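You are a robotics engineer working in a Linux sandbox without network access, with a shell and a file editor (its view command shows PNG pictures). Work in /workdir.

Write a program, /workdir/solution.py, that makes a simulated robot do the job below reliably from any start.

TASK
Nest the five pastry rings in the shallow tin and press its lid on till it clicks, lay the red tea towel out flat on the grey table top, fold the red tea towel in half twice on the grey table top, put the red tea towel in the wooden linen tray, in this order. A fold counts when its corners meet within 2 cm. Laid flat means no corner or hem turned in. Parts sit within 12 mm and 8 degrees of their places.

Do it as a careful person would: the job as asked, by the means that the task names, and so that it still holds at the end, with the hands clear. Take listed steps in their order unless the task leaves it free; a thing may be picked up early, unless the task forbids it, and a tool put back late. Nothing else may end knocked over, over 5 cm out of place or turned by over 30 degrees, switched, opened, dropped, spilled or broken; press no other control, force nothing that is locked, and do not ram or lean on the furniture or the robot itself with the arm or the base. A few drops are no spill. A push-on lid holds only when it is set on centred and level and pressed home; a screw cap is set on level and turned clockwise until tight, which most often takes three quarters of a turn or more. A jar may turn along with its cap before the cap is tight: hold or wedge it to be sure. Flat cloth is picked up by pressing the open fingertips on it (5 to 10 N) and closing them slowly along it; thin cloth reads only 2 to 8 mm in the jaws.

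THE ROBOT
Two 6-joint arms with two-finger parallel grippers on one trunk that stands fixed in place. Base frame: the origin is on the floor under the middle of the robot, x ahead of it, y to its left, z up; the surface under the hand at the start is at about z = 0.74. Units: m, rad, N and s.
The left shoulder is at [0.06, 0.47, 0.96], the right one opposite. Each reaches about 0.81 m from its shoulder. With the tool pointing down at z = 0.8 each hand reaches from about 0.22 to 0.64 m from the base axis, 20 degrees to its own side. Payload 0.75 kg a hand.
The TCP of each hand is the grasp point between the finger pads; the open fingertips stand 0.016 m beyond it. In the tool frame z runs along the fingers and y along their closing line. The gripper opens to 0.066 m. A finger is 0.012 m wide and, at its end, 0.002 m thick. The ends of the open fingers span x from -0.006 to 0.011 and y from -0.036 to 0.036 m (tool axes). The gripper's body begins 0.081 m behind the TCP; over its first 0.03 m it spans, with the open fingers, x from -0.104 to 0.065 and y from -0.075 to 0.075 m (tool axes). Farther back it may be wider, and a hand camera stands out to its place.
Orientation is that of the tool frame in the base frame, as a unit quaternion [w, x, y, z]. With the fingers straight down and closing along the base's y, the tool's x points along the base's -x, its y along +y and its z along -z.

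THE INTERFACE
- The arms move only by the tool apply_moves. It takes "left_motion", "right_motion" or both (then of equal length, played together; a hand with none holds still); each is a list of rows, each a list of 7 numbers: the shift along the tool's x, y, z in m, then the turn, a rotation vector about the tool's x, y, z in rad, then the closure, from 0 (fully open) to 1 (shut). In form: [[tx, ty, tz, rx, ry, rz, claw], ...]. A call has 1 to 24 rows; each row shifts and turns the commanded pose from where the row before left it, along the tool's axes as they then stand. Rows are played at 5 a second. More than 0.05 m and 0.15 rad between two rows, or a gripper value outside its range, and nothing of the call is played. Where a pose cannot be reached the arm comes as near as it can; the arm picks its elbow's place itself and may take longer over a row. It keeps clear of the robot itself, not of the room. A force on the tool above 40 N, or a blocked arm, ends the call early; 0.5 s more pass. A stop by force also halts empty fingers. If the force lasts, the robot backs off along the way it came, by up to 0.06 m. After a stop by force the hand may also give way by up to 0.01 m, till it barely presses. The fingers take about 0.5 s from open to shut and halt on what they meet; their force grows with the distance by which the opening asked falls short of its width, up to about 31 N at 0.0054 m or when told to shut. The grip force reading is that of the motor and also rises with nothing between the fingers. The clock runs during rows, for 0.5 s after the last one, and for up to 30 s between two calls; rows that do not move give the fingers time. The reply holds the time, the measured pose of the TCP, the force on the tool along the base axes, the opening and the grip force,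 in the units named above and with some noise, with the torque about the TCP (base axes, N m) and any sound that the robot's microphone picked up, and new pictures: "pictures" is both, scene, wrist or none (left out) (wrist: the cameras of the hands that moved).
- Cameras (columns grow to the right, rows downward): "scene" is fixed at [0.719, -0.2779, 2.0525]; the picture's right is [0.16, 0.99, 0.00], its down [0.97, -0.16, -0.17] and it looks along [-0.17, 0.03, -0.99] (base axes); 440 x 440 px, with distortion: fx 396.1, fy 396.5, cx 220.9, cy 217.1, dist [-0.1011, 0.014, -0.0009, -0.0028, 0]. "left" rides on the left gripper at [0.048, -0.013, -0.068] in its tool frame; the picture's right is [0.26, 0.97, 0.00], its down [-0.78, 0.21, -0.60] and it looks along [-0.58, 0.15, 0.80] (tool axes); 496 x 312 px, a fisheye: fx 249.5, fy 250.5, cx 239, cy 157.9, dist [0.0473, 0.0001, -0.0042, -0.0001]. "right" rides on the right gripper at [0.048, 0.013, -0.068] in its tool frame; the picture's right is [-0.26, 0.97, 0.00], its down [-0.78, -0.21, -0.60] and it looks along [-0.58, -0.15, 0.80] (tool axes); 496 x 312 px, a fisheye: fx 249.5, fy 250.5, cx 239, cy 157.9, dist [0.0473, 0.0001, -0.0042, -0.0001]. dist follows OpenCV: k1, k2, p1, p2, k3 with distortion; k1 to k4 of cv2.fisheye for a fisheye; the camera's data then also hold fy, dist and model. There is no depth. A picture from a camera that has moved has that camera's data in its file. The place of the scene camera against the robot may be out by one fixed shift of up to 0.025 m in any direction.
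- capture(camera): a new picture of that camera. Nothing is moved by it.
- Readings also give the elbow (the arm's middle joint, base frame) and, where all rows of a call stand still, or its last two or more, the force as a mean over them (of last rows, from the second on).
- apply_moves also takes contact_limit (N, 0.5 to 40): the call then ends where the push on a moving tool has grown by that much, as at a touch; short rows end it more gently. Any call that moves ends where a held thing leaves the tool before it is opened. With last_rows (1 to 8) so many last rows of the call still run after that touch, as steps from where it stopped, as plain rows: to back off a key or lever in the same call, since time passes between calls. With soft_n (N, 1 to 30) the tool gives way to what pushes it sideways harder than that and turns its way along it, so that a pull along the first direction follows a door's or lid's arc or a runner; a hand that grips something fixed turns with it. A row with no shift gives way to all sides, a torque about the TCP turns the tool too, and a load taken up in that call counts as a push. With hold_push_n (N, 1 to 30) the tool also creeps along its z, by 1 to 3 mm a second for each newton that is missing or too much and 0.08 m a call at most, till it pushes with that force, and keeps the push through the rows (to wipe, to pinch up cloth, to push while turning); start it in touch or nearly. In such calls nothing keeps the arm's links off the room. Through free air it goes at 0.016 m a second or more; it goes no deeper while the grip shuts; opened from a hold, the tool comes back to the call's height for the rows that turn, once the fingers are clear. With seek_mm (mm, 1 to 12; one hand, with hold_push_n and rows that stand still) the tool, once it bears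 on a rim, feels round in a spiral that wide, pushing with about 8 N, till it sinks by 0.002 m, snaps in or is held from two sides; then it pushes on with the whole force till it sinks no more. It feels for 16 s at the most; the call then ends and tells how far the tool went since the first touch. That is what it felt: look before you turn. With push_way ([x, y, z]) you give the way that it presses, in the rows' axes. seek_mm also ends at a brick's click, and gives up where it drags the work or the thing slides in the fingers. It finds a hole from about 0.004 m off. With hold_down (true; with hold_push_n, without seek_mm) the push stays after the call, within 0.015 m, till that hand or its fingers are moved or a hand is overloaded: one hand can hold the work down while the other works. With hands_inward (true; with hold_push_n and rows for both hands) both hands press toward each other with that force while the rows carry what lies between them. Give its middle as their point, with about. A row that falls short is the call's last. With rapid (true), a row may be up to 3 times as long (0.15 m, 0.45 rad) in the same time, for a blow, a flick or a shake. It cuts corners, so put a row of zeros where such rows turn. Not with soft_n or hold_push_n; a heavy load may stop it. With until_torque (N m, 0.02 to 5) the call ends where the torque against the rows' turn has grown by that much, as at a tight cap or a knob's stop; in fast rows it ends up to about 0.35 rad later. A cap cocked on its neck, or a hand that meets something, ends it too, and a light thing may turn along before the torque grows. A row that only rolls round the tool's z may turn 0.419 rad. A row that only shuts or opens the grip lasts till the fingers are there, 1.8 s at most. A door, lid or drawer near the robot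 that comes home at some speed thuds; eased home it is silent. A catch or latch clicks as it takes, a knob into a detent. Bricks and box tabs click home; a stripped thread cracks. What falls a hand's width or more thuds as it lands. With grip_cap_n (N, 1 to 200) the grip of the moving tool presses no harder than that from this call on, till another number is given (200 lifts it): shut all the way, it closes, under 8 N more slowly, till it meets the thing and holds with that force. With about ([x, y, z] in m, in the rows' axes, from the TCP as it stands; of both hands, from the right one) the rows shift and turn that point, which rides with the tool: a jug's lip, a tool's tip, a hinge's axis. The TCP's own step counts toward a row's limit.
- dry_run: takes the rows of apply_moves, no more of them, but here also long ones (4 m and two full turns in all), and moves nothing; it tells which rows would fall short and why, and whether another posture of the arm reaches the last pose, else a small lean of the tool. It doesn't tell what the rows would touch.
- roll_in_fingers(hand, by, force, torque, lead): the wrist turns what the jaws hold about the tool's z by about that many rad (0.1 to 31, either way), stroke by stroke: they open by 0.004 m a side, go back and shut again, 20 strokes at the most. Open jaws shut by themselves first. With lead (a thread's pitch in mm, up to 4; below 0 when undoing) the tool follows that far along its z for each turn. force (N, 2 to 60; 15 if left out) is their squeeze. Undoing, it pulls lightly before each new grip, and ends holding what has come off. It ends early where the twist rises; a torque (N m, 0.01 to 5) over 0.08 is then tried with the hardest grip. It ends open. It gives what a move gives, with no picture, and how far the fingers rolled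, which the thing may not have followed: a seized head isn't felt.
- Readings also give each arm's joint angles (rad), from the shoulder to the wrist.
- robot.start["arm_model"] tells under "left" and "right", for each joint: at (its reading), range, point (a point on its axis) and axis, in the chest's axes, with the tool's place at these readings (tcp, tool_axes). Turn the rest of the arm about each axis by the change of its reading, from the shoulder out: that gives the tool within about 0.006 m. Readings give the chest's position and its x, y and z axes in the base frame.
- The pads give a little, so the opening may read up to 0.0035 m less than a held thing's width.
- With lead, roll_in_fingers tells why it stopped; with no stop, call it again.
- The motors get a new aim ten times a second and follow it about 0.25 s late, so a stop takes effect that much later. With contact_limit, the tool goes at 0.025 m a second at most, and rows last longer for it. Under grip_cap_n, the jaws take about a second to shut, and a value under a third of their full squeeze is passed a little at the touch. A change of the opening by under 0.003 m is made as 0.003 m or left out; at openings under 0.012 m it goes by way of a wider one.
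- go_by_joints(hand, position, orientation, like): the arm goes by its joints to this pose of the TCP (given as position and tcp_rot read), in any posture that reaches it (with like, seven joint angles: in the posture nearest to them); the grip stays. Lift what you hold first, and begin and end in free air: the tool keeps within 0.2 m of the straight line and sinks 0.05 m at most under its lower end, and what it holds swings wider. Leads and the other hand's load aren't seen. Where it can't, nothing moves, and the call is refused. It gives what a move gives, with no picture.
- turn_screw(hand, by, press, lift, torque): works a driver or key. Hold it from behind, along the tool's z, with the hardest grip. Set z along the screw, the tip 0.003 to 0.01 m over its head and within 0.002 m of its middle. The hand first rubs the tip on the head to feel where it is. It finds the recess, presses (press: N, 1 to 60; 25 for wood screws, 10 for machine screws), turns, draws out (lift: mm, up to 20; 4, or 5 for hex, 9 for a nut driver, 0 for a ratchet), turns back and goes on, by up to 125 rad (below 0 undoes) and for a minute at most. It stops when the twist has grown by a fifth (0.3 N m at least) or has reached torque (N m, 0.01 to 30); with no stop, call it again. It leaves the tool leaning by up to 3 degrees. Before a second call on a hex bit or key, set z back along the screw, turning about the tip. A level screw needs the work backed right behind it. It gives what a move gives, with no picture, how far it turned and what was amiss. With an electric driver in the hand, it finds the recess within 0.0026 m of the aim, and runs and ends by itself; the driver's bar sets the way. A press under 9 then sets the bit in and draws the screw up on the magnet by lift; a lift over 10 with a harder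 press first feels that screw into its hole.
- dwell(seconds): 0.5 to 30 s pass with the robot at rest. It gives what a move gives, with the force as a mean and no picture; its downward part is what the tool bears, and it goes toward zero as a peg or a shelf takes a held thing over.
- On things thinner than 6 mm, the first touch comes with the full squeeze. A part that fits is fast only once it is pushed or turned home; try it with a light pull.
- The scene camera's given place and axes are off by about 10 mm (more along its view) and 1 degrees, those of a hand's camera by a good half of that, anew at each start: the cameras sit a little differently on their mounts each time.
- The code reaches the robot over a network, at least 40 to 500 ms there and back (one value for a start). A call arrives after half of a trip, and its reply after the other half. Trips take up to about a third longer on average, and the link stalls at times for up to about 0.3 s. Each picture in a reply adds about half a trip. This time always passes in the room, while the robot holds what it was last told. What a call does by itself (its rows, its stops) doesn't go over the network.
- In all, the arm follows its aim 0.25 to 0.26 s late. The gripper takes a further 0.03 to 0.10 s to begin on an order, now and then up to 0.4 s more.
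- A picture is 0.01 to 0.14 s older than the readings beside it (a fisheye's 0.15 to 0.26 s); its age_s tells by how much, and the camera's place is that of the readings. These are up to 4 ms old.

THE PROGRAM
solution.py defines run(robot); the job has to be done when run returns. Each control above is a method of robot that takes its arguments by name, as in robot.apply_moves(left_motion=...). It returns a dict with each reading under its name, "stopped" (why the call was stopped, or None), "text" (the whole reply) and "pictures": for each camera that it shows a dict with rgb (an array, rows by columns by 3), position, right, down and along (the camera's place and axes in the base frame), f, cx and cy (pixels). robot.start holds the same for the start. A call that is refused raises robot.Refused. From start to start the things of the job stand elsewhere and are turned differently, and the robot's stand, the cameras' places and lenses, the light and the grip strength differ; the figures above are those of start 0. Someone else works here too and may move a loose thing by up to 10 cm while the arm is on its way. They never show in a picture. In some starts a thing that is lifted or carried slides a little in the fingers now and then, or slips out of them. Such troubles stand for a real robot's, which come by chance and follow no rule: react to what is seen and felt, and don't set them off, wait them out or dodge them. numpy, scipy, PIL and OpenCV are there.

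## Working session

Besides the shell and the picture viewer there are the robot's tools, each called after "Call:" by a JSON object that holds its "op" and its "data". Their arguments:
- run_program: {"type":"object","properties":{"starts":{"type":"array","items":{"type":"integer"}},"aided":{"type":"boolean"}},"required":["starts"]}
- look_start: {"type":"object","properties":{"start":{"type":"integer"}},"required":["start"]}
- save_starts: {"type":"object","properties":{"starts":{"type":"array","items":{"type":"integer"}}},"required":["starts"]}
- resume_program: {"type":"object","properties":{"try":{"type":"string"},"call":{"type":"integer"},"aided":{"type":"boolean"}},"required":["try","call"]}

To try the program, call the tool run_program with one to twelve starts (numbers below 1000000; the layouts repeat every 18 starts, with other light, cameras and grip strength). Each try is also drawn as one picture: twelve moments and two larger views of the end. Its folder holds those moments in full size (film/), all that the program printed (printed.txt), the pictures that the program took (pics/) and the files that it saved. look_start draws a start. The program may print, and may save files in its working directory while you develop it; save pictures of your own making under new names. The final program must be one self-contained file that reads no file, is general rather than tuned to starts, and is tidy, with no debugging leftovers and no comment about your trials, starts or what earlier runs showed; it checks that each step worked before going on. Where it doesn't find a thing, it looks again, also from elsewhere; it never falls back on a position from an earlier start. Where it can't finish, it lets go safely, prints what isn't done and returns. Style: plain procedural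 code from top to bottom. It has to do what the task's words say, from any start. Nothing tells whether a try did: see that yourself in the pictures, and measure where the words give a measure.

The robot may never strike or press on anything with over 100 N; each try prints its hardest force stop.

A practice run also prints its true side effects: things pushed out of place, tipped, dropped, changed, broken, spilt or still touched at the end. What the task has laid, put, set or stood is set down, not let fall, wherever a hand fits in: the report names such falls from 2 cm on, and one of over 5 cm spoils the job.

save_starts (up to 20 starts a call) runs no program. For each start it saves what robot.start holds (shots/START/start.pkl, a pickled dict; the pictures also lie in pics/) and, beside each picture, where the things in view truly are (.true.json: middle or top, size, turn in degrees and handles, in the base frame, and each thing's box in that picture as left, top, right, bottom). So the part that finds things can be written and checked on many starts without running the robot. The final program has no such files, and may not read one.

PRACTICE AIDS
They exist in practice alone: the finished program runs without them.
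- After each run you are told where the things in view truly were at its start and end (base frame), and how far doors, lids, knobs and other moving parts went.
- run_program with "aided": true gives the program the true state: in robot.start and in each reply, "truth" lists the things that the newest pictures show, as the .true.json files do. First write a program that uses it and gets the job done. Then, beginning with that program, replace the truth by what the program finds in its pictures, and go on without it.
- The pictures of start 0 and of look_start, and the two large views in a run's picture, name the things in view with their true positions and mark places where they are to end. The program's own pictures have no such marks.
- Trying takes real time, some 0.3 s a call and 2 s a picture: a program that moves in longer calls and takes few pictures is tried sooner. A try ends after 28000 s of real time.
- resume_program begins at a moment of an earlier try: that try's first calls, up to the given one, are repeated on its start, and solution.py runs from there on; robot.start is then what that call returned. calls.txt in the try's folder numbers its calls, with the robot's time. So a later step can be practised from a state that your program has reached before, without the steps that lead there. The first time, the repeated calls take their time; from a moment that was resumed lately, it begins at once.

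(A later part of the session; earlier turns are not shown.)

View /workdir/v/a.png

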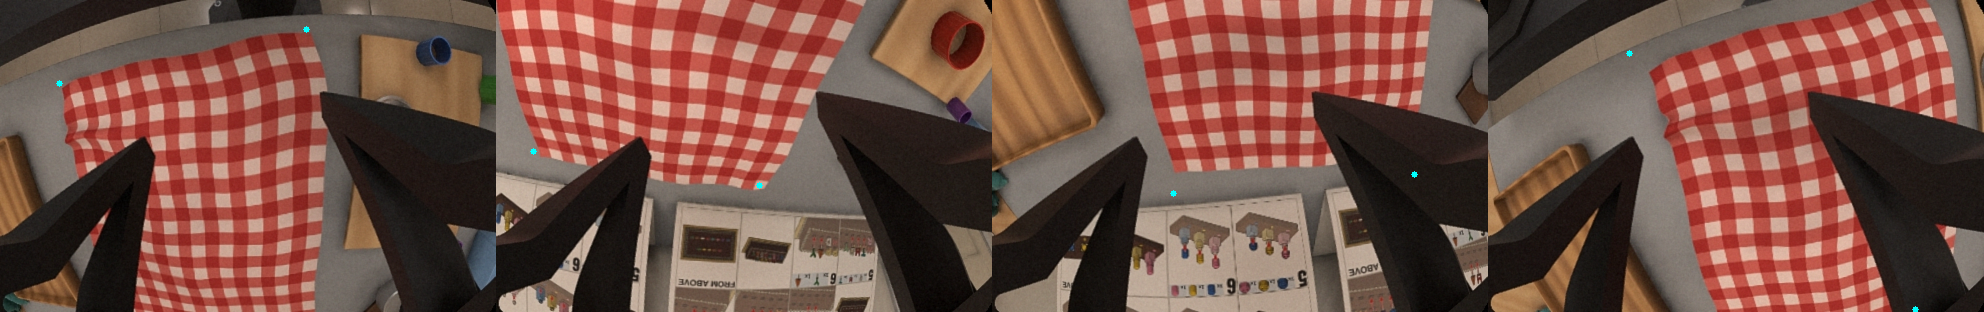

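```bash
cd /workdir && wc -l src/*.py exp/dev.py && cat build.sh && cat src/10_base.py src/20_motion.py
```

```text
   163 src/10_base.py
   185 src/20_motion.py
   113 src/30_camera.py
   141 src/40_calib.py
    67 src/45_table.py
   232 src/50_round.py
   472 src/60_nest.py
   383 src/70_cloth.py
   130 src/80_towel.py
   187 src/85_fold.py
   132 exp/dev.py
  2205 total
#!/bin/bash
# build.sh [exp main]  -> solution.py
cd /workdir
if [ -n "$1" ]; then cat $(ls src/[0-8]*.py) exp/dev.py "$@" > solution.py; else cat src/*.py > solution.py; fi
cat $(ls src/[0-8]*.py) exp/dev.py > lib.py
python3 -m py_compile solution.py
"""Nest the pastry rings in the tin, press its lid on, then spread, fold and put away the tea towel."""
import cv2
import numpy as np
from scipy import ndimage, sparse
from scipy.linalg import block_diag
from scipy.optimize import least_squares, minimize
from scipy.sparse.csgraph import connected_components
from scipy.spatial import cKDTree
from scipy.spatial.transform import Rotation

HANDS = ('left', 'right')
SIDE = {'left': 1.0, 'right': -1.0}
UP = np.array([0.0, 0.0, 1.0])
JAW = 0.066                 # widest opening
TIP = 0.016                 # fingertips beyond the TCP
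FINGER = [(0.016, -0.002, 0.009, 0.002), (-0.010, -0.008, 0.012, 0.011), (-0.035, -0.014, 0.016, 0.025),
          (-0.055, -0.020, 0.020, 0.050), (-0.068, -0.030, 0.005, 0.050)]   # sections: z, least x, most x, thickness
GRIPPER = np.array([[x, side * y, -0.081] for x, y in ((0.072, 0.04), (0.02, 0.078), (-0.045, 0.05)) for side in (-1, 1)])
TRUNK = np.array([0.162, 0.91])     # front and top of the platform that the arms stand on
UPPER_ARM = np.array([0.05955, 0.0, 0.3])
FOREARM = 0.3
WRIST = 0.1998
JOINT_LOW = np.array([-2.9, -1.7, 0.25, -2.9, 0.25, -2.9])
JOINT_HIGH = np.array([2.9, 1.195, 3.0, 2.9, 2.15, 2.9])
MID_POSTURE = np.array([0.7, 0.4, 1.4, 0.0, 1.4, 0.7])

S = {}                      # what is known about the robot and the table right now


class Trouble(Exception):
    """A step could not be done."""


# ---------------------------------------------------------------- geometry

def unit(v):
    v = np.asarray(v, float)
    return v / np.maximum(np.linalg.norm(v, axis=-1, keepdims=True), 1e-12)


def norm(v):
    return np.linalg.norm(v, axis=-1)


def rot(v):
    return cv2.Rodrigues(np.asarray(v, float))[0]


def rotvec(R):
    return Rotation.from_matrix(R).as_rotvec()


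def rot_z(a):
    c, s = np.cos(a), np.sin(a)
    return np.array([[c, -s, 0], [s, c, 0], [0, 0, 1.0]])


def rot_y(a):
    c, s = np.cos(a), np.sin(a)
    return np.array([[c, 0, s], [0, 1.0, 0], [-s, 0, c]])


def swing(a, b):
    """The smallest turn that takes direction a to direction b."""
    axis = np.cross(a, b)
    return rot(unit(axis) * np.arctan2(norm(axis), np.dot(a, b)))


def degrees_between(a, b):
    return np.degrees(np.arccos(np.clip(unit(a) @ unit(b), -1, 1)))


def heading(v):
    return np.degrees(np.arctan2(v[1], v[0]))


def level(degrees):
    """The level direction with this heading."""
    return np.array([np.cos(np.radians(degrees)), np.sin(np.radians(degrees)), 0.0])


def at_height(p, z):
    return np.array([p[0], p[1], z])


def hand_axes(yaw=0.0, tilt=0.0, roll=0.0):
    """Fingers down and camera facing heading yaw; tilt swings the fingertips forward (degrees)."""
    return rot_z(np.radians(yaw)) @ rot_y(-np.radians(tilt)) @ rot([np.radians(roll), 0, 0]) @ np.diag([-1.0, 1.0, -1.0])


# ---------------------------------------------------------------- arm model

def shoulder(h):
    return np.array([0.06, 0.47 * SIDE[h], 0.96])


def forward(h, q):
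    """Tool pose of the ideal arm at joint angles q."""
    s = -SIDE[h]
    upper = rot_z(s * q[0]) @ rot_y(q[1])
    fore = upper @ rot_y(q[2])
    R = fore @ rot_z(s * q[3]) @ rot_y(q[4]) @ rot_z(s * q[5])
    return shoulder(h) + upper @ UPPER_ARM + FOREARM * fore[:, 2] + WRIST * R[:, 2], R


def inverse(h, p, R):
    """Joint angles of the ideal arm, elbow up; the arm is stretched toward a pose that is too far."""
    s = -SIDE[h]
    w = p - WRIST * R[:, 2] - shoulder(h)
    turn = np.arctan2(w[1], w[0])
    length, crook = norm(UPPER_ARM), np.arctan2(UPPER_ARM[0], UPPER_ARM[2])
    bend = np.arccos(np.clip((w @ w - length ** 2 - FOREARM ** 2) / (2 * length * FOREARM), -1, 1))
    lean = np.arctan2(np.hypot(w[0], w[1]), w[2]) - np.arctan2(FOREARM * np.sin(bend), length + FOREARM * np.cos(bend))
    M = (rot_z(turn) @ rot_y(lean + bend)).T @ R
    return np.array([s * turn, lean - crook, bend + crook, s * np.arctan2(M[1, 2], M[0, 2]),
                     np.arccos(np.clip(M[2, 2], -1, 1)), s * np.arctan2(M[2, 1], -M[2, 0])])


def true_tool(h, q, errors):
    """Tool pose at read joint angles q. errors: joint zeros, camera mount, arm base, joint gains (6 each)."""
    p, R = forward(h, q + errors[:6] + errors[18:24] * (q - MID_POSTURE))
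    B = rot(errors[15:18])
    return shoulder(h) + errors[12:15] + B @ (p - shoulder(h)), B @ R


def true_camera(h, q, errors):
    p, R = true_tool(h, q, errors)
    place, axes = S['mount'][h]
    return p + R @ (place + errors[6:9]), R @ rot(errors[9:12]) @ axes


def joints_for(h, p, R):
    """The joint readings at which the tool truly has this pose."""
    e = S['errors'][h]
    B = rot(e[15:18])
    q = inverse(h, shoulder(h) + B.T @ (p - shoulder(h) - e[12:15]), B.T @ R)
    return (q - e[:6] + e[18:24] * MID_POSTURE) / (1 + e[18:24])


def slack(h, p, R):
    """How far the joints stay from their ends (rad) and the gripper from the trunk (0.1 m); below 0 is out of reach."""
    q = joints_for(h, p, R)
    p, R = forward(h, q)
    body = p + GRIPPER @ R.T
    return min(np.min(q - JOINT_LOW), np.min(JOINT_HIGH - q), 10 * np.min(np.max(body[:, ::2] - TRUNK, axis=1)))


def read_pose(h):
    w, x, y, z = S['reading'][h + '_tcp_rot']
    return np.array(S['reading'][h + '_position'], float), Rotation.from_quat([x, y, z, w]).as_matrix()


def read_joints(h):
    return inverse(h, *read_pose(h))


def tool(h):
    """Where the tool truly is."""
    return true_tool(h, read_joints(h), S['errors'][h])


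def gap(h):
    return S['reading'][h + '_finger_gap']


# ---------------------------------------------------------------- moving

def call(control, **arguments):
    reply = getattr(S['robot'], control)(**arguments)
    S['reading'] = {**S['reading'], **reply}
    S['heard'] += str(reply.get('heard') or '')
    return reply


def play(paths, claws=None, pictures=None, **options):
    """Send the hands through lists of commanded poses, one pose a row. Returns the last reply."""
    count = len(next(iter(paths.values())))
    for first in range(0, count, 24):
        motions = {}
        for h, poses in paths.items():
            rows = []
            for k in range(first, min(first + 24, count)):
                (p0, R0), (p, R) = S['command'][h], poses[k]
                if claws and h in claws:
                    S['claw'][h] = float(np.clip(claws[h][k], 0, 1))
                rows.append([float(v) for v in (*(R0.T @ (p - p0)), *rotvec(R0.T @ R), S['claw'][h])])
                S['command'][h] = (p, R)
            motions[h + '_motion'] = rows
        if pictures and first + 24 >= count:
            options['pictures'] = pictures
        reply = call('apply_moves', **motions, **options)
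        if reply['stopped'] or 'out of reach' in reply['text']:
            print('a move fell short:', reply['stopped'] or [reply[k] for k in reply if 'out of reach' in k])
            for h in paths:
                S['command'][h] = read_pose(h)
                S['adrift'].add(h)
            break
    return reply


def between(a, b, t):
    return a[0] + t * (b[0] - a[0]), a[1] @ rot(t * rotvec(a[1].T @ b[1]))


def eased(courses, speed, spin=0.6):
    """Rows along routes of commanded poses, with a soft start and end so that the arm does not overshoot."""
    cost = np.max([[max(norm(b[0] - a[0]) / speed, norm(rotvec(a[1].T @ b[1])) / spin, 1e-6)
                    for a, b in zip(route, route[1:])] for route in courses.values()], axis=0)
    marks = np.r_[0, np.cumsum(cost)] / 0.2
    for count in range(1, 400):
        k = np.arange(count)
        pace = np.minimum(1.0, np.minimum((k + 1) / 2.5, ((count - k) / 4.0) ** 1.5))
        if pace.sum() >= marks[-1]:
            break
    places = np.interp(np.cumsum(pace) / pace.sum() * marks[-1], marks, np.arange(len(marks)))
    index = np.minimum(places.astype(int), len(cost) - 1)
    return {h: [between(route[i], route[i + 1], t - i) for i, t in zip(index, places)] for h, route in courses.items()}


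def friction_lead(h, q, ways):
    """How far the command must lie beyond q for the joints to get there, moving these ways (-1 to 1)."""
    load = 1.0 + 2.6 * np.sin(q[1]) + 1.0 * np.sin(q[1] + q[2])
    rising = np.array([-0.006, -0.008 * load, -0.008, -0.006, -0.007, -0.006])
    sinking = np.array([0.006, 0.007, 0.012, 0.006, 0.007, 0.006])
    share = (np.clip(ways, -1, 1) + 1) / 2
    learned = S['lead'][h]
    return (1 - share) * (rising + learned[0]) + share * (sinking + learned[1])


def travel(ways, speed=0.22, claws=None, rest=0, **options):
    """Take the hands through lists of true poses (of equal length)."""
    courses, ends = {}, {}
    for h, poses in ways.items():
        before, last = read_joints(h), tool(h)
        courses[h] = [S['command'][h]]
        for pose in poses:
            q = joints_for(h, *pose)
            share = min(1.0, 0.03 / max(norm(pose[0] - last[0]), 0.2 * norm(rotvec(last[1].T @ pose[1])), 1e-6))
            near = before if share == 1.0 else joints_for(h, *between(pose, last, share))
            way = np.clip((q - near) / 0.0012, -1, 1)
            courses[h].append(forward(h, q + friction_lead(h, q, way)))
            before, last = q, pose
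        ends[h] = (q, way)
    paths = {h: path + path[-1:] * rest for h, path in eased(courses, speed).items()}
    count = len(next(iter(paths.values())))
    reply = play(paths, {h: [c] * count for h, c in (claws or {}).items()}, **options)
    S['last aim'] = ends
    return reply


def move(h, p, R, claw=None, **options):
    return travel({h: [(np.asarray(p, float), R)]}, claws=None if claw is None else {h: claw}, **options)


def learn_friction(h):
    """Take what the last move through free air left over into the lead of later ones."""
    q, way = S['last aim'][h]
    miss = np.clip(q - read_joints(h), -0.012, 0.012) * (np.abs(way) > 0.9)
    S['lead'][h] += np.array([np.where(way < 0, 0.7, 0.3), np.where(way > 0, 0.7, 0.3)]) * miss
    S['lead'][h] = np.clip(S['lead'][h], -0.025, 0.025)


def settle_both(poses, within=0.0015, tries=2, **options):
    """Move one or both hands through free air, then take up what the joints' friction has left over."""
    for _ in range(tries):
        reply = travel({h: [pose] for h, pose in poses.items()}, **{'speed': 0.1, **options})
        for h in poses:
            learn_friction(h)
        if all(norm(tool(h)[0] - p) < within for h, (p, R) in poses.items()):
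            break
    return reply


def settle(h, p, R, within=0.0008, tries=3, **options):
    return settle_both({h: (p, R)}, within, tries, **options)


def resync(h):
    """Bring the robot's aim and ours together again after a move that fell short."""
    p, R = read_pose(h)
    x, y, z, w = Rotation.from_matrix(R).as_quat()
    try:
        call('go_by_joints', hand=h, position=p.tolist(), orientation=[w, x, y, z])
    except S['robot'].Refused:
        pass
    S['command'][h] = (p, R)
    S['adrift'].discard(h)


def raised(pose, height):
    return at_height(pose[0], max(pose[0][2], height)), pose[1]


def routes(starts, goals):
    """Poses from start to goal for each hand, straight in the joints so that none passes its end, and without a dip."""
    ends = {h: (joints_for(h, *starts[h]), joints_for(h, *goals[h])) for h in goals}
    steps = np.linspace(0, 1, int(max(np.abs(b - a).max() for a, b in ends.values()) / 0.15) + 2)[1:]
    return {h: [raised(true_tool(h, a + t * (b - a), S['errors'][h]), min(starts[h][0][2], goals[h][0][2])) for t in steps]
            for h, (a, b) in ends.items()}


def fly_both(goals, height, claw=None, **options):
    """One or both hands go up to a safe height, across, and down to their goals."""
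    for h in S['adrift'] & set(goals):
        resync(h)
    starts = {h: raised(tool(h), height) for h in goals}
    across = routes(starts, {h: raised(goal, height) for h, goal in goals.items()})
    up = int(any(starts[h][0][2] > tool(h)[0][2] + 0.003 for h in goals))
    down = int(any(p[2] < height for p, _ in goals.values()))
    return travel({h: [starts[h]] * up + across[h] + [goals[h]] * down for h in goals},
                  claws=None if claw is None else {h: claw for h in goals}, **options)


def fly(h, goal, height, claw=None, **options):
    return fly_both({h: goal}, height, claw, **options)


def handiest(h, choices, hindrance=None):
    """Of choices (cost, pose, more places to be reached with its axes), the pose that suits the arm best."""
    best = (np.inf, None)
    for cost, (p, R), places in sorted(choices, key=lambda choice: choice[0]):
        if cost >= best[0]:
            break
        room = min(slack(h, place, R) for place in (p, *places))
        cost += 15 * max(0.0, 0.14 - room) + 50 * max(0.0, 0.04 - room)
        if cost < best[0] and room > 0:
            best = min(best, (cost + (hindrance(p, R) if hindrance else 0), (p, R)), key=lambda choice: choice[0])
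    if best[1] is None:
        raise Trouble('a place is out of reach')
    return best[1]


def claw_for(width):
    return 1 - min(width, JAW) / JAW


def jaws(widths, rows=3, **options):
    """Open or shut the fingers gradually while the hands stay."""
    claws = {h: list(np.linspace(S['claw'][h], claw_for(w), rows + 1)[1:]) + [claw_for(w)] for h, w in widths.items()}
    return play({h: [S['command'][h]] * (rows + 1) for h in widths}, claws, **options)


def begin(robot):
    S.update(robot=robot, reading=dict(robot.start), adrift=set(), heard='', held=None, things={})
    S['command'] = {h: read_pose(h) for h in HANDS}
    S['claw'] = {h: claw_for(gap(h)) for h in HANDS}
    S['errors'] = {h: np.zeros(24) for h in HANDS}
    S['lead'] = {h: np.zeros((2, 6)) for h in HANDS}
```

```bash
cd /workdir && cat src/30_camera.py src/40_calib.py src/45_table.py
```

```text
# ---------------------------------------------------------------- hand cameras

def camera_axes(picture):
    return Rotation.from_matrix(np.array([picture['right'], picture['down'], picture['along']], float).T).as_matrix()


def bearings(view, uv):
    """Directions, in the camera's axes, of pixels of a fisheye picture."""
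    k = view['dist']
    x, y = (uv[..., 0] - view['cx']) / view['f'], (uv[..., 1] - view['cy']) / view['fy']
    r = np.maximum(np.hypot(x, y), 1e-9)
    angle = r
    for _ in range(5):
        a = angle * angle
        angle = r / (1 + a * (k[0] + a * (k[1] + a * (k[2] + a * k[3]))))
    return np.stack([np.sin(angle) * x / r, np.sin(angle) * y / r, np.cos(angle)], -1)


def project(view, points):
    """Pixels of points given in the base frame."""
    k = view['dist']
    c = (points - view['place']) @ view['axes']
    r = np.maximum(np.hypot(c[..., 0], c[..., 1]), 1e-9)
    angle = np.minimum(np.arctan2(r, c[..., 2]), 1.6)
    a = angle * angle
    scale = angle * (1 + a * (k[0] + a * (k[1] + a * (k[2] + a * k[3])))) / r
    return np.stack([view['f'] * scale * c[..., 0] + view['cx'], view['fy'] * scale * c[..., 1] + view['cy']], -1)


def on_plane(view, uv, z):
    """Where the rays of these pixels meet the level plane at height z."""
    d = bearings(view, np.asarray(uv, float)) @ view['axes'].T
    return view['place'] + d * ((z - view['place'][2]) / np.minimum(d[..., 2], -1e-3))[..., None]


def sample(image, uv, outside=0):
    """Values of an image at pixels, interpolated."""
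    flat = np.asarray(uv, np.float32).reshape(-1, 2)
    padded = np.resize(flat, ((len(flat) + 511) // 512, 512, 2))
    values = cv2.remap(image, padded, None, cv2.INTER_LINEAR, borderValue=(outside,) * 3)
    return values.reshape(-1, *image.shape[2:])[:len(flat)].reshape(uv.shape[:-1] + image.shape[2:])


def place_view(view):
    """Put a picture where its camera truly was."""
    h = view['hand']
    place, axes = S['mount'][h]
    R = camera_axes(view) @ axes.T
    view['q'] = inverse(h, view['position'] - R @ place, R)
    view['place'], view['axes'] = true_camera(h, view['q'], S['errors'][h])
    view['tool'] = true_tool(h, view['q'], S['errors'][h])
    return view


def raw_view(h, reply):
    if h not in reply.get('pictures', {}):
        reply = call('capture', camera=h)
    return dict(reply['pictures'][h], hand=h, read=read_pose(h), gap=gap(h))


def tint(rgb):
    """Red and blue of each pixel against its green, as logarithms."""
    rgb = cv2.GaussianBlur(rgb.astype(np.float32), (0, 0), 0.7) + 6
    return np.log(rgb[..., [0, 2]] / rgb[..., 1:2])


def table_tint(views):
    """The tint of the grey table top: the commonest one near neutral."""
    tints = np.concatenate([tint(v['rgb'])[::4, ::4][v['rgb'][::4, ::4, 1] > 60] for v in views])
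    middle = np.array([0.05, -0.05])
    for radius in (0.2, 0.15, 0.1, 0.07, 0.05, 0.05, 0.04, 0.04):
        middle = np.median(tints[norm(tints - middle) < radius], axis=0)
    return middle.astype(np.float32)


def disc(radius):
    return cv2.getStructuringElement(cv2.MORPH_ELLIPSE, (2 * radius + 1,) * 2)


def plane(low, high, z, step):
    """A grid of points on a level plane; rows run along x."""
    x, y = np.meshgrid(np.arange(low[0], high[0], step), np.arange(low[1], high[1], step), indexing='ij')
    return np.stack([x, y, np.full_like(x, z)], -1)


def finger_points(width, side, sections=FINGER):
    """Points on one finger, in the tool's axes, with the jaws this wide open."""
    return np.array([[x, side * (width / 2 + y), z] for z, back, front, thick in sections
                     for x in np.linspace(back, front, 3) for y in np.linspace(0, thick, 3)])


def cover(view, points, free):
    """Mark the pixels behind a convex body as not free."""
    cv2.fillConvexPoly(free, cv2.convexHull(np.round(project(view, points)).astype(np.int32)), 0)


def develop(view):
    """Add to a placed picture its tints, its shades and the pixels that the fingers leave free."""
    free = np.ones(view['rgb'].shape[:2], np.float32)
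    for side in (-1, 1):
        cover(view, view['tool'][0] + finger_points(view['gap'], side) @ view['tool'][1].T, free)
    rows, columns = np.indices(free.shape)
    free[np.hypot(columns - view['cx'], rows - view['cy']) > 1.1 * view['f']] = 0
    view['free'] = cv2.erode(free, disc(2), borderValue=0)
    view['tint'] = tint(view['rgb']) - S['grey'][view['hand']]
    view['shade'] = np.log(cv2.GaussianBlur(view['rgb'].astype(np.float32), (0, 0), 0.8) + 25)
    return view


def look(h, reply=None):
    return develop(place_view(raw_view(h, reply or {})))


# ---------------------------------------------------------------- finding the arms' errors

SURVEY = {   # x, y, z, yaw, tilt, roll: varied views of the table in front of each arm
    'left': [(0.30, 0.36, 1.08, -15, 20, -30), (0.25, 0.26, 1.06, -60, 30, 10), (0.28, 0.14, 0.97, -65, 30, 30),
             (0.33, 0.13, 0.96, -60, 20, -15), (0.40, 0.12, 0.98, -80, -25, 10), (0.49, 0.12, 1.06, -35, 15, -5),
             (0.45, 0.13, 1.06, 40, -30, -25), (0.30, 0.13, 0.99, 35, -10, -30), (0.28, 0.14, 0.94, -5, 25, 30),
             (0.30, 0.20, 1.02, 0, -20, 0), (0.42, 0.24, 0.99, -10, -25, 0)],
    'right': [(0.26, -0.48, 1.10, 10, 10, 30), (0.27, -0.38, 1.10, 85, 0, -30), (0.47, -0.39, 1.03, 55, 30, -30),
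              (0.52, -0.24, 1.06, 55, -5, -20), (0.49, -0.22, 0.95, 85, -35, -30), (0.39, -0.18, 1.01, 65, 5, 25),
              (0.26, -0.22, 0.93, 50, 15, -30), (0.32, -0.20, 1.01, -45, -15, 30), (0.28, -0.37, 0.94, 25, 25, 25),
              (0.34, -0.42, 1.08, 0, -20, 0), (0.38, -0.20, 1.04, 0, -20, 0)]}
ERROR_SPREAD = np.r_[[0.03] * 6, [0.006] * 3, [0.01] * 3, [0.002] * 3, [0.003] * 3, [0.004] * 6]


def feature_tracks(views):
    """Features seen in three or more pictures: picture, point, bearing and size of each sighting."""
    sift = cv2.SIFT_create(contrastThreshold=0.02)
    found = []
    for view in views:
        grey = cv2.normalize(view['rgb'][:, :, 1], None, 0, 230, cv2.NORM_MINMAX)
        free = cv2.erode(1 - S['fingers'][view['hand']], np.ones((11, 11), np.uint8))
        points, codes = sift.detectAndCompute(grey, free)
        if codes is None:
            points, codes = [], np.zeros((0, 128), np.float32)
        uv = np.array([p.pt for p in points]).reshape(-1, 2) - 0.25
        found.append((bearings(view, uv), np.array([p.size for p in points]),
                      np.sqrt(codes / codes.sum(1, keepdims=True))))
    first = np.cumsum([0] + [len(f[0]) for f in found])
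    links = [np.zeros((0, 2), int)]
    for i, (rays_a, _, codes_a) in enumerate(found):
        for j, (rays_b, _, codes_b) in enumerate(found[:i]):
            if min(len(rays_a), len(rays_b)) < 12:
                continue
            distance = np.sqrt(np.maximum(2 - 2 * codes_a @ codes_b.T, 0))
            a, b = np.arange(len(rays_a)), distance.argmin(1)
            best = np.partition(distance, 1, axis=1)
            across = unit(np.cross(rays_a @ views[i]['axes'].T, views[j]['place'] - views[i]['place']))
            good = ((best[:, 0] < 0.78 * best[:, 1]) & (distance.argmin(0)[b] == a)
                    & (np.abs((across * (rays_b[b] @ views[j]['axes'].T)).sum(1)) < 0.22))
            a, b = a[good], b[good]
            if len(a) < 12:
                continue
            _, fits = cv2.findEssentialMat(rays_a[a, :2] / rays_a[a, 2:], rays_b[b, :2] / rays_b[b, 2:],
                                           np.eye(3), cv2.RANSAC, 0.999, 0.005)
            if fits is not None and fits.sum() >= 12:
                links.append(np.c_[first[i] + a, first[j] + b][fits.ravel() > 0])
    links = np.concatenate(links)
    graph = sparse.coo_matrix((np.ones(len(links)), tuple(links.T)), shape=(first[-1], first[-1]))
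    count, point = connected_components(graph, directed=False)
    picture = np.repeat(np.arange(len(views)), np.diff(first))
    pair = point * len(views) + picture
    keep = np.bincount(pair)[pair] == 1
    keep &= np.bincount(point[keep], minlength=count)[point] >= 3
    return (picture[keep], np.unique(point[keep], return_inverse=True)[1],
            np.concatenate([f[0] for f in found])[keep], np.concatenate([f[1] for f in found])[keep])


def summed(index, values, count):
    total = np.zeros((count,) + values.shape[1:])
    np.add.at(total, index, values)
    return total


def adjust(views, picture, point, ray, size):
    """Bundle adjustment of both arms' errors, a little play in each picture, and the features' places."""
    n, m = len(views), point.max() + 1
    spread = np.r_[ERROR_SPREAD, ERROR_SPREAD, np.tile([0.0006] * 3 + [0.002] * 3, n)]
    x = np.zeros(len(spread))
    slope = np.c_[np.zeros((6 * n, 48)), np.eye(6 * n)]
    X = None
    for scale in (30, 20, 20, 10, 10, 5, 5, 3, 2, 1.5, 1, 1, 0.7, 0.7):
        places, axes = np.zeros((n, 3)), np.zeros((n, 3, 3))
        for i, view in enumerate(views):
            first = 24 * HANDS.index(view['hand'])
            errors, give = x[first:first + 24], x[48 + 6 * i:54 + 6 * i]
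            p, R = true_camera(view['hand'], view['q'], errors)
            places[i], axes[i] = p + give[:3], rot(give[3:]) @ R
            for k in range(24 if scale in (30, 5) else 0):
                p1, R1 = true_camera(view['hand'], view['q'], errors + 1e-4 * np.eye(24)[k])
                slope[6 * i:6 * i + 6, first + k] = np.r_[p1 - p, rotvec(R1 @ R.T)] / 1e-4
        seen = np.einsum('nij,nj->ni', axes[picture], ray)
        if X is None:
            M = np.eye(3) - seen[:, :, None] * seen[:, None]
            X = np.linalg.solve(summed(point, M, m) + 1e-9 * np.eye(3),
                                summed(point, M @ places[picture][:, :, None], m))[:, :, 0]
        reach = X[point] - places[picture]
        u = unit(reach)
        miss = u - seen
        pixels = norm(miss) * views[0]['f']
        weight = (views[0]['f'] / (0.3 + 0.03 * size + 0.3 * scale)) ** 2 / (1 + (pixels / scale) ** 2)
        weight = (weight * (pixels < 4 * scale))[:, None, None]
        by_point = (np.eye(3) - u[:, :, None] * u[:, None]) / norm(reach)[:, None, None]
        by_camera = np.concatenate([-by_point, np.cross(np.eye(3), seen[:, None])], 2)
        point_t, camera_t = weight * by_point, weight * by_camera.transpose(0, 2, 1)
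        point_inverse = np.linalg.inv(summed(point, point_t @ by_point, m) + 10 * np.eye(3))
        point_pull = summed(point, point_t @ miss[:, :, None], m).ravel()
        coupling = np.zeros((n, 6, m, 3))
        coupling[picture, :, point] = camera_t @ by_point
        reduced = np.einsum('amj,mjk->amk', coupling.reshape(6 * n, m, 3), point_inverse).reshape(6 * n, -1)
        coupling = coupling.reshape(6 * n, -1)
        H = block_diag(*summed(picture, camera_t @ by_camera, n)) - reduced @ coupling.T
        g = summed(picture, camera_t @ miss[:, :, None], n).ravel() - reduced @ point_pull
        step = -np.linalg.solve(slope.T @ H @ slope + np.diag(spread ** -2.0), slope.T @ g + x / spread ** 2)
        x += step
        X -= (point_inverse @ (point_pull + coupling.T @ (slope @ step)).reshape(m, 3, 1))[:, :, 0]
    return x, X, pixels


def calibrate(views):
    """Work out from the survey's pictures where the tools and cameras truly are. True if they agree."""
    S['mount'], S['fingers'] = {}, {}
    for h in HANDS:
        own = [v for v in views if v['hand'] == h]
        S['mount'][h] = (np.mean([v['read'][1].T @ (v['position'] - v['read'][0]) for v in own], 0),
                         Rotation.from_matrix([v['read'][1].T @ camera_axes(v) for v in own]).mean().as_matrix())
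        brightest = np.percentile([v['rgb'].max(2) for v in own], 85, axis=0)
        S['fingers'][h] = (brightest < 0.4 * np.percentile(brightest, 85)).astype(np.uint8)
    picture, point, ray, size = feature_tracks([place_view(v) for v in views])
    if len(picture) < 300:
        return False
    x, _, pixels = adjust(views, picture, point, ray, size)
    S['errors'] = {'left': x[:24], 'right': x[24:48]}
    for view in views:
        place_view(view)
    well_tied = np.bincount(picture[pixels < 1.5], minlength=len(views)) > 20
    return all(sum(ok for ok, v in zip(well_tied, views) if v['hand'] == h) >= 6 for h in HANDS)


def survey():
    """Look at the table from many poses with both hands, and calibrate on these pictures."""
    views = []
    for lift in (0.0, 0.03):
        for k in range(len(SURVEY['left'])):
            poses = {h: [(np.array(SURVEY[h][k][:3]) + lift * UP, hand_axes(*SURVEY[h][k][3:]))] for h in HANDS}
            reply = travel(poses, claws={h: 0.0 for h in HANDS}, rest=2, pictures='wrist')
            views += [raw_view(h, reply) for h in HANDS]
        if calibrate(views):
            return views
    raise Trouble('the hand cameras could not be calibrated')


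# ---------------------------------------------------------------- seeing the board, the tray and the tub

TABLE = 0.740
BOARD = np.array([0.270, 0.190, 0.012])
TRAY = np.array([0.340, 0.260, 0.035])
TUB_TOP = 0.805
CORNERS = np.array([[1, 1], [1, -1], [-1, -1], [-1, 1]]) / 2


def mosaic(views, points, layer, share=50):
    """What the pictures show at these points: of those that see a point, the value at this percentile."""
    stack = []
    for view in views:
        uv = project(view, points)
        seen = (sample(view['free'], uv) > 0.99) & (norm(points - view['place']) < 0.55)
        stack.append(np.where(seen, sample(layer(view), uv), np.inf))
    stack = np.sort(stack, axis=0)
    count = np.isfinite(stack).sum(0)
    values = np.take_along_axis(stack, (np.maximum(count - 1, 0) * share // 100)[None], 0)[0]
    return np.where(count > 0, values, 0).astype(np.float32)


def woodiness(view):
    red, blue = view['tint'][..., 0], view['tint'][..., 1]
    return np.clip(np.minimum(red / 0.15, -blue / 0.22), 0, 1) * np.clip((-blue - 0.6 * red) / 0.08, 0, 1)


def blueness(view):
    return np.clip(np.minimum(-view['tint'][..., 0], view['tint'][..., 1]) / 0.1, 0, 1)


def inside(slab, points):
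    """How far points lie within the edges of a rectangle (middle, heading, size)."""
    middle, yaw, size = slab
    return np.min(size[:2] / 2 - np.abs(((points - middle) @ rot_z(np.radians(yaw)))[..., :2]), axis=-1)


def slab_corners(slab):
    middle, yaw, size = slab
    return middle + np.c_[CORNERS * size[:2], np.zeros(4)] @ rot_z(np.radians(yaw)).T


def find_slab(size, views, low, high):
    """The wooden rectangle of this size within these bounds, or None."""
    step = 0.003
    points = plane(low, high, TABLE + size[2], step)
    wood = mosaic(views, points, woodiness)
    patch = plane((-0.24, -0.24), (0.241, 0.241), 0, step)
    best = (0.0, None)
    for yaw in np.arange(-90, 90, 1.5):
        depth = inside((np.zeros(3), yaw, size), patch)
        within, without = (np.clip(1 - np.abs(depth - d) / 0.008, 0, 1) for d in (0.008, -0.008))
        answer = cv2.filter2D(wood, -1, (within / within.sum() - without / without.sum()).astype(np.float32),
                              borderType=cv2.BORDER_CONSTANT)
        if answer.max() > best[0]:
            best = (answer.max(), (points[np.unravel_index(answer.argmax(), answer.shape)], yaw, size))
    return best[1] if best[0] > 0.5 else None


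def find_tub(views):
    """The ground that the blue tub covers, as points that the left hand has to keep clear of."""
    top, foot = (plane((0.3, 0.2), (0.8, 0.6), z, 0.004) for z in (TUB_TOP - 0.003, TABLE + 0.01))
    blue = np.minimum(mosaic(views, top, blueness, 20), mosaic(views, foot, blueness, 20)) > 0.5
    covered = cv2.dilate(cv2.morphologyEx(blue.astype(np.uint8), cv2.MORPH_OPEN, disc(6)), disc(1))
    return cKDTree(top[covered > 0, :2])
```

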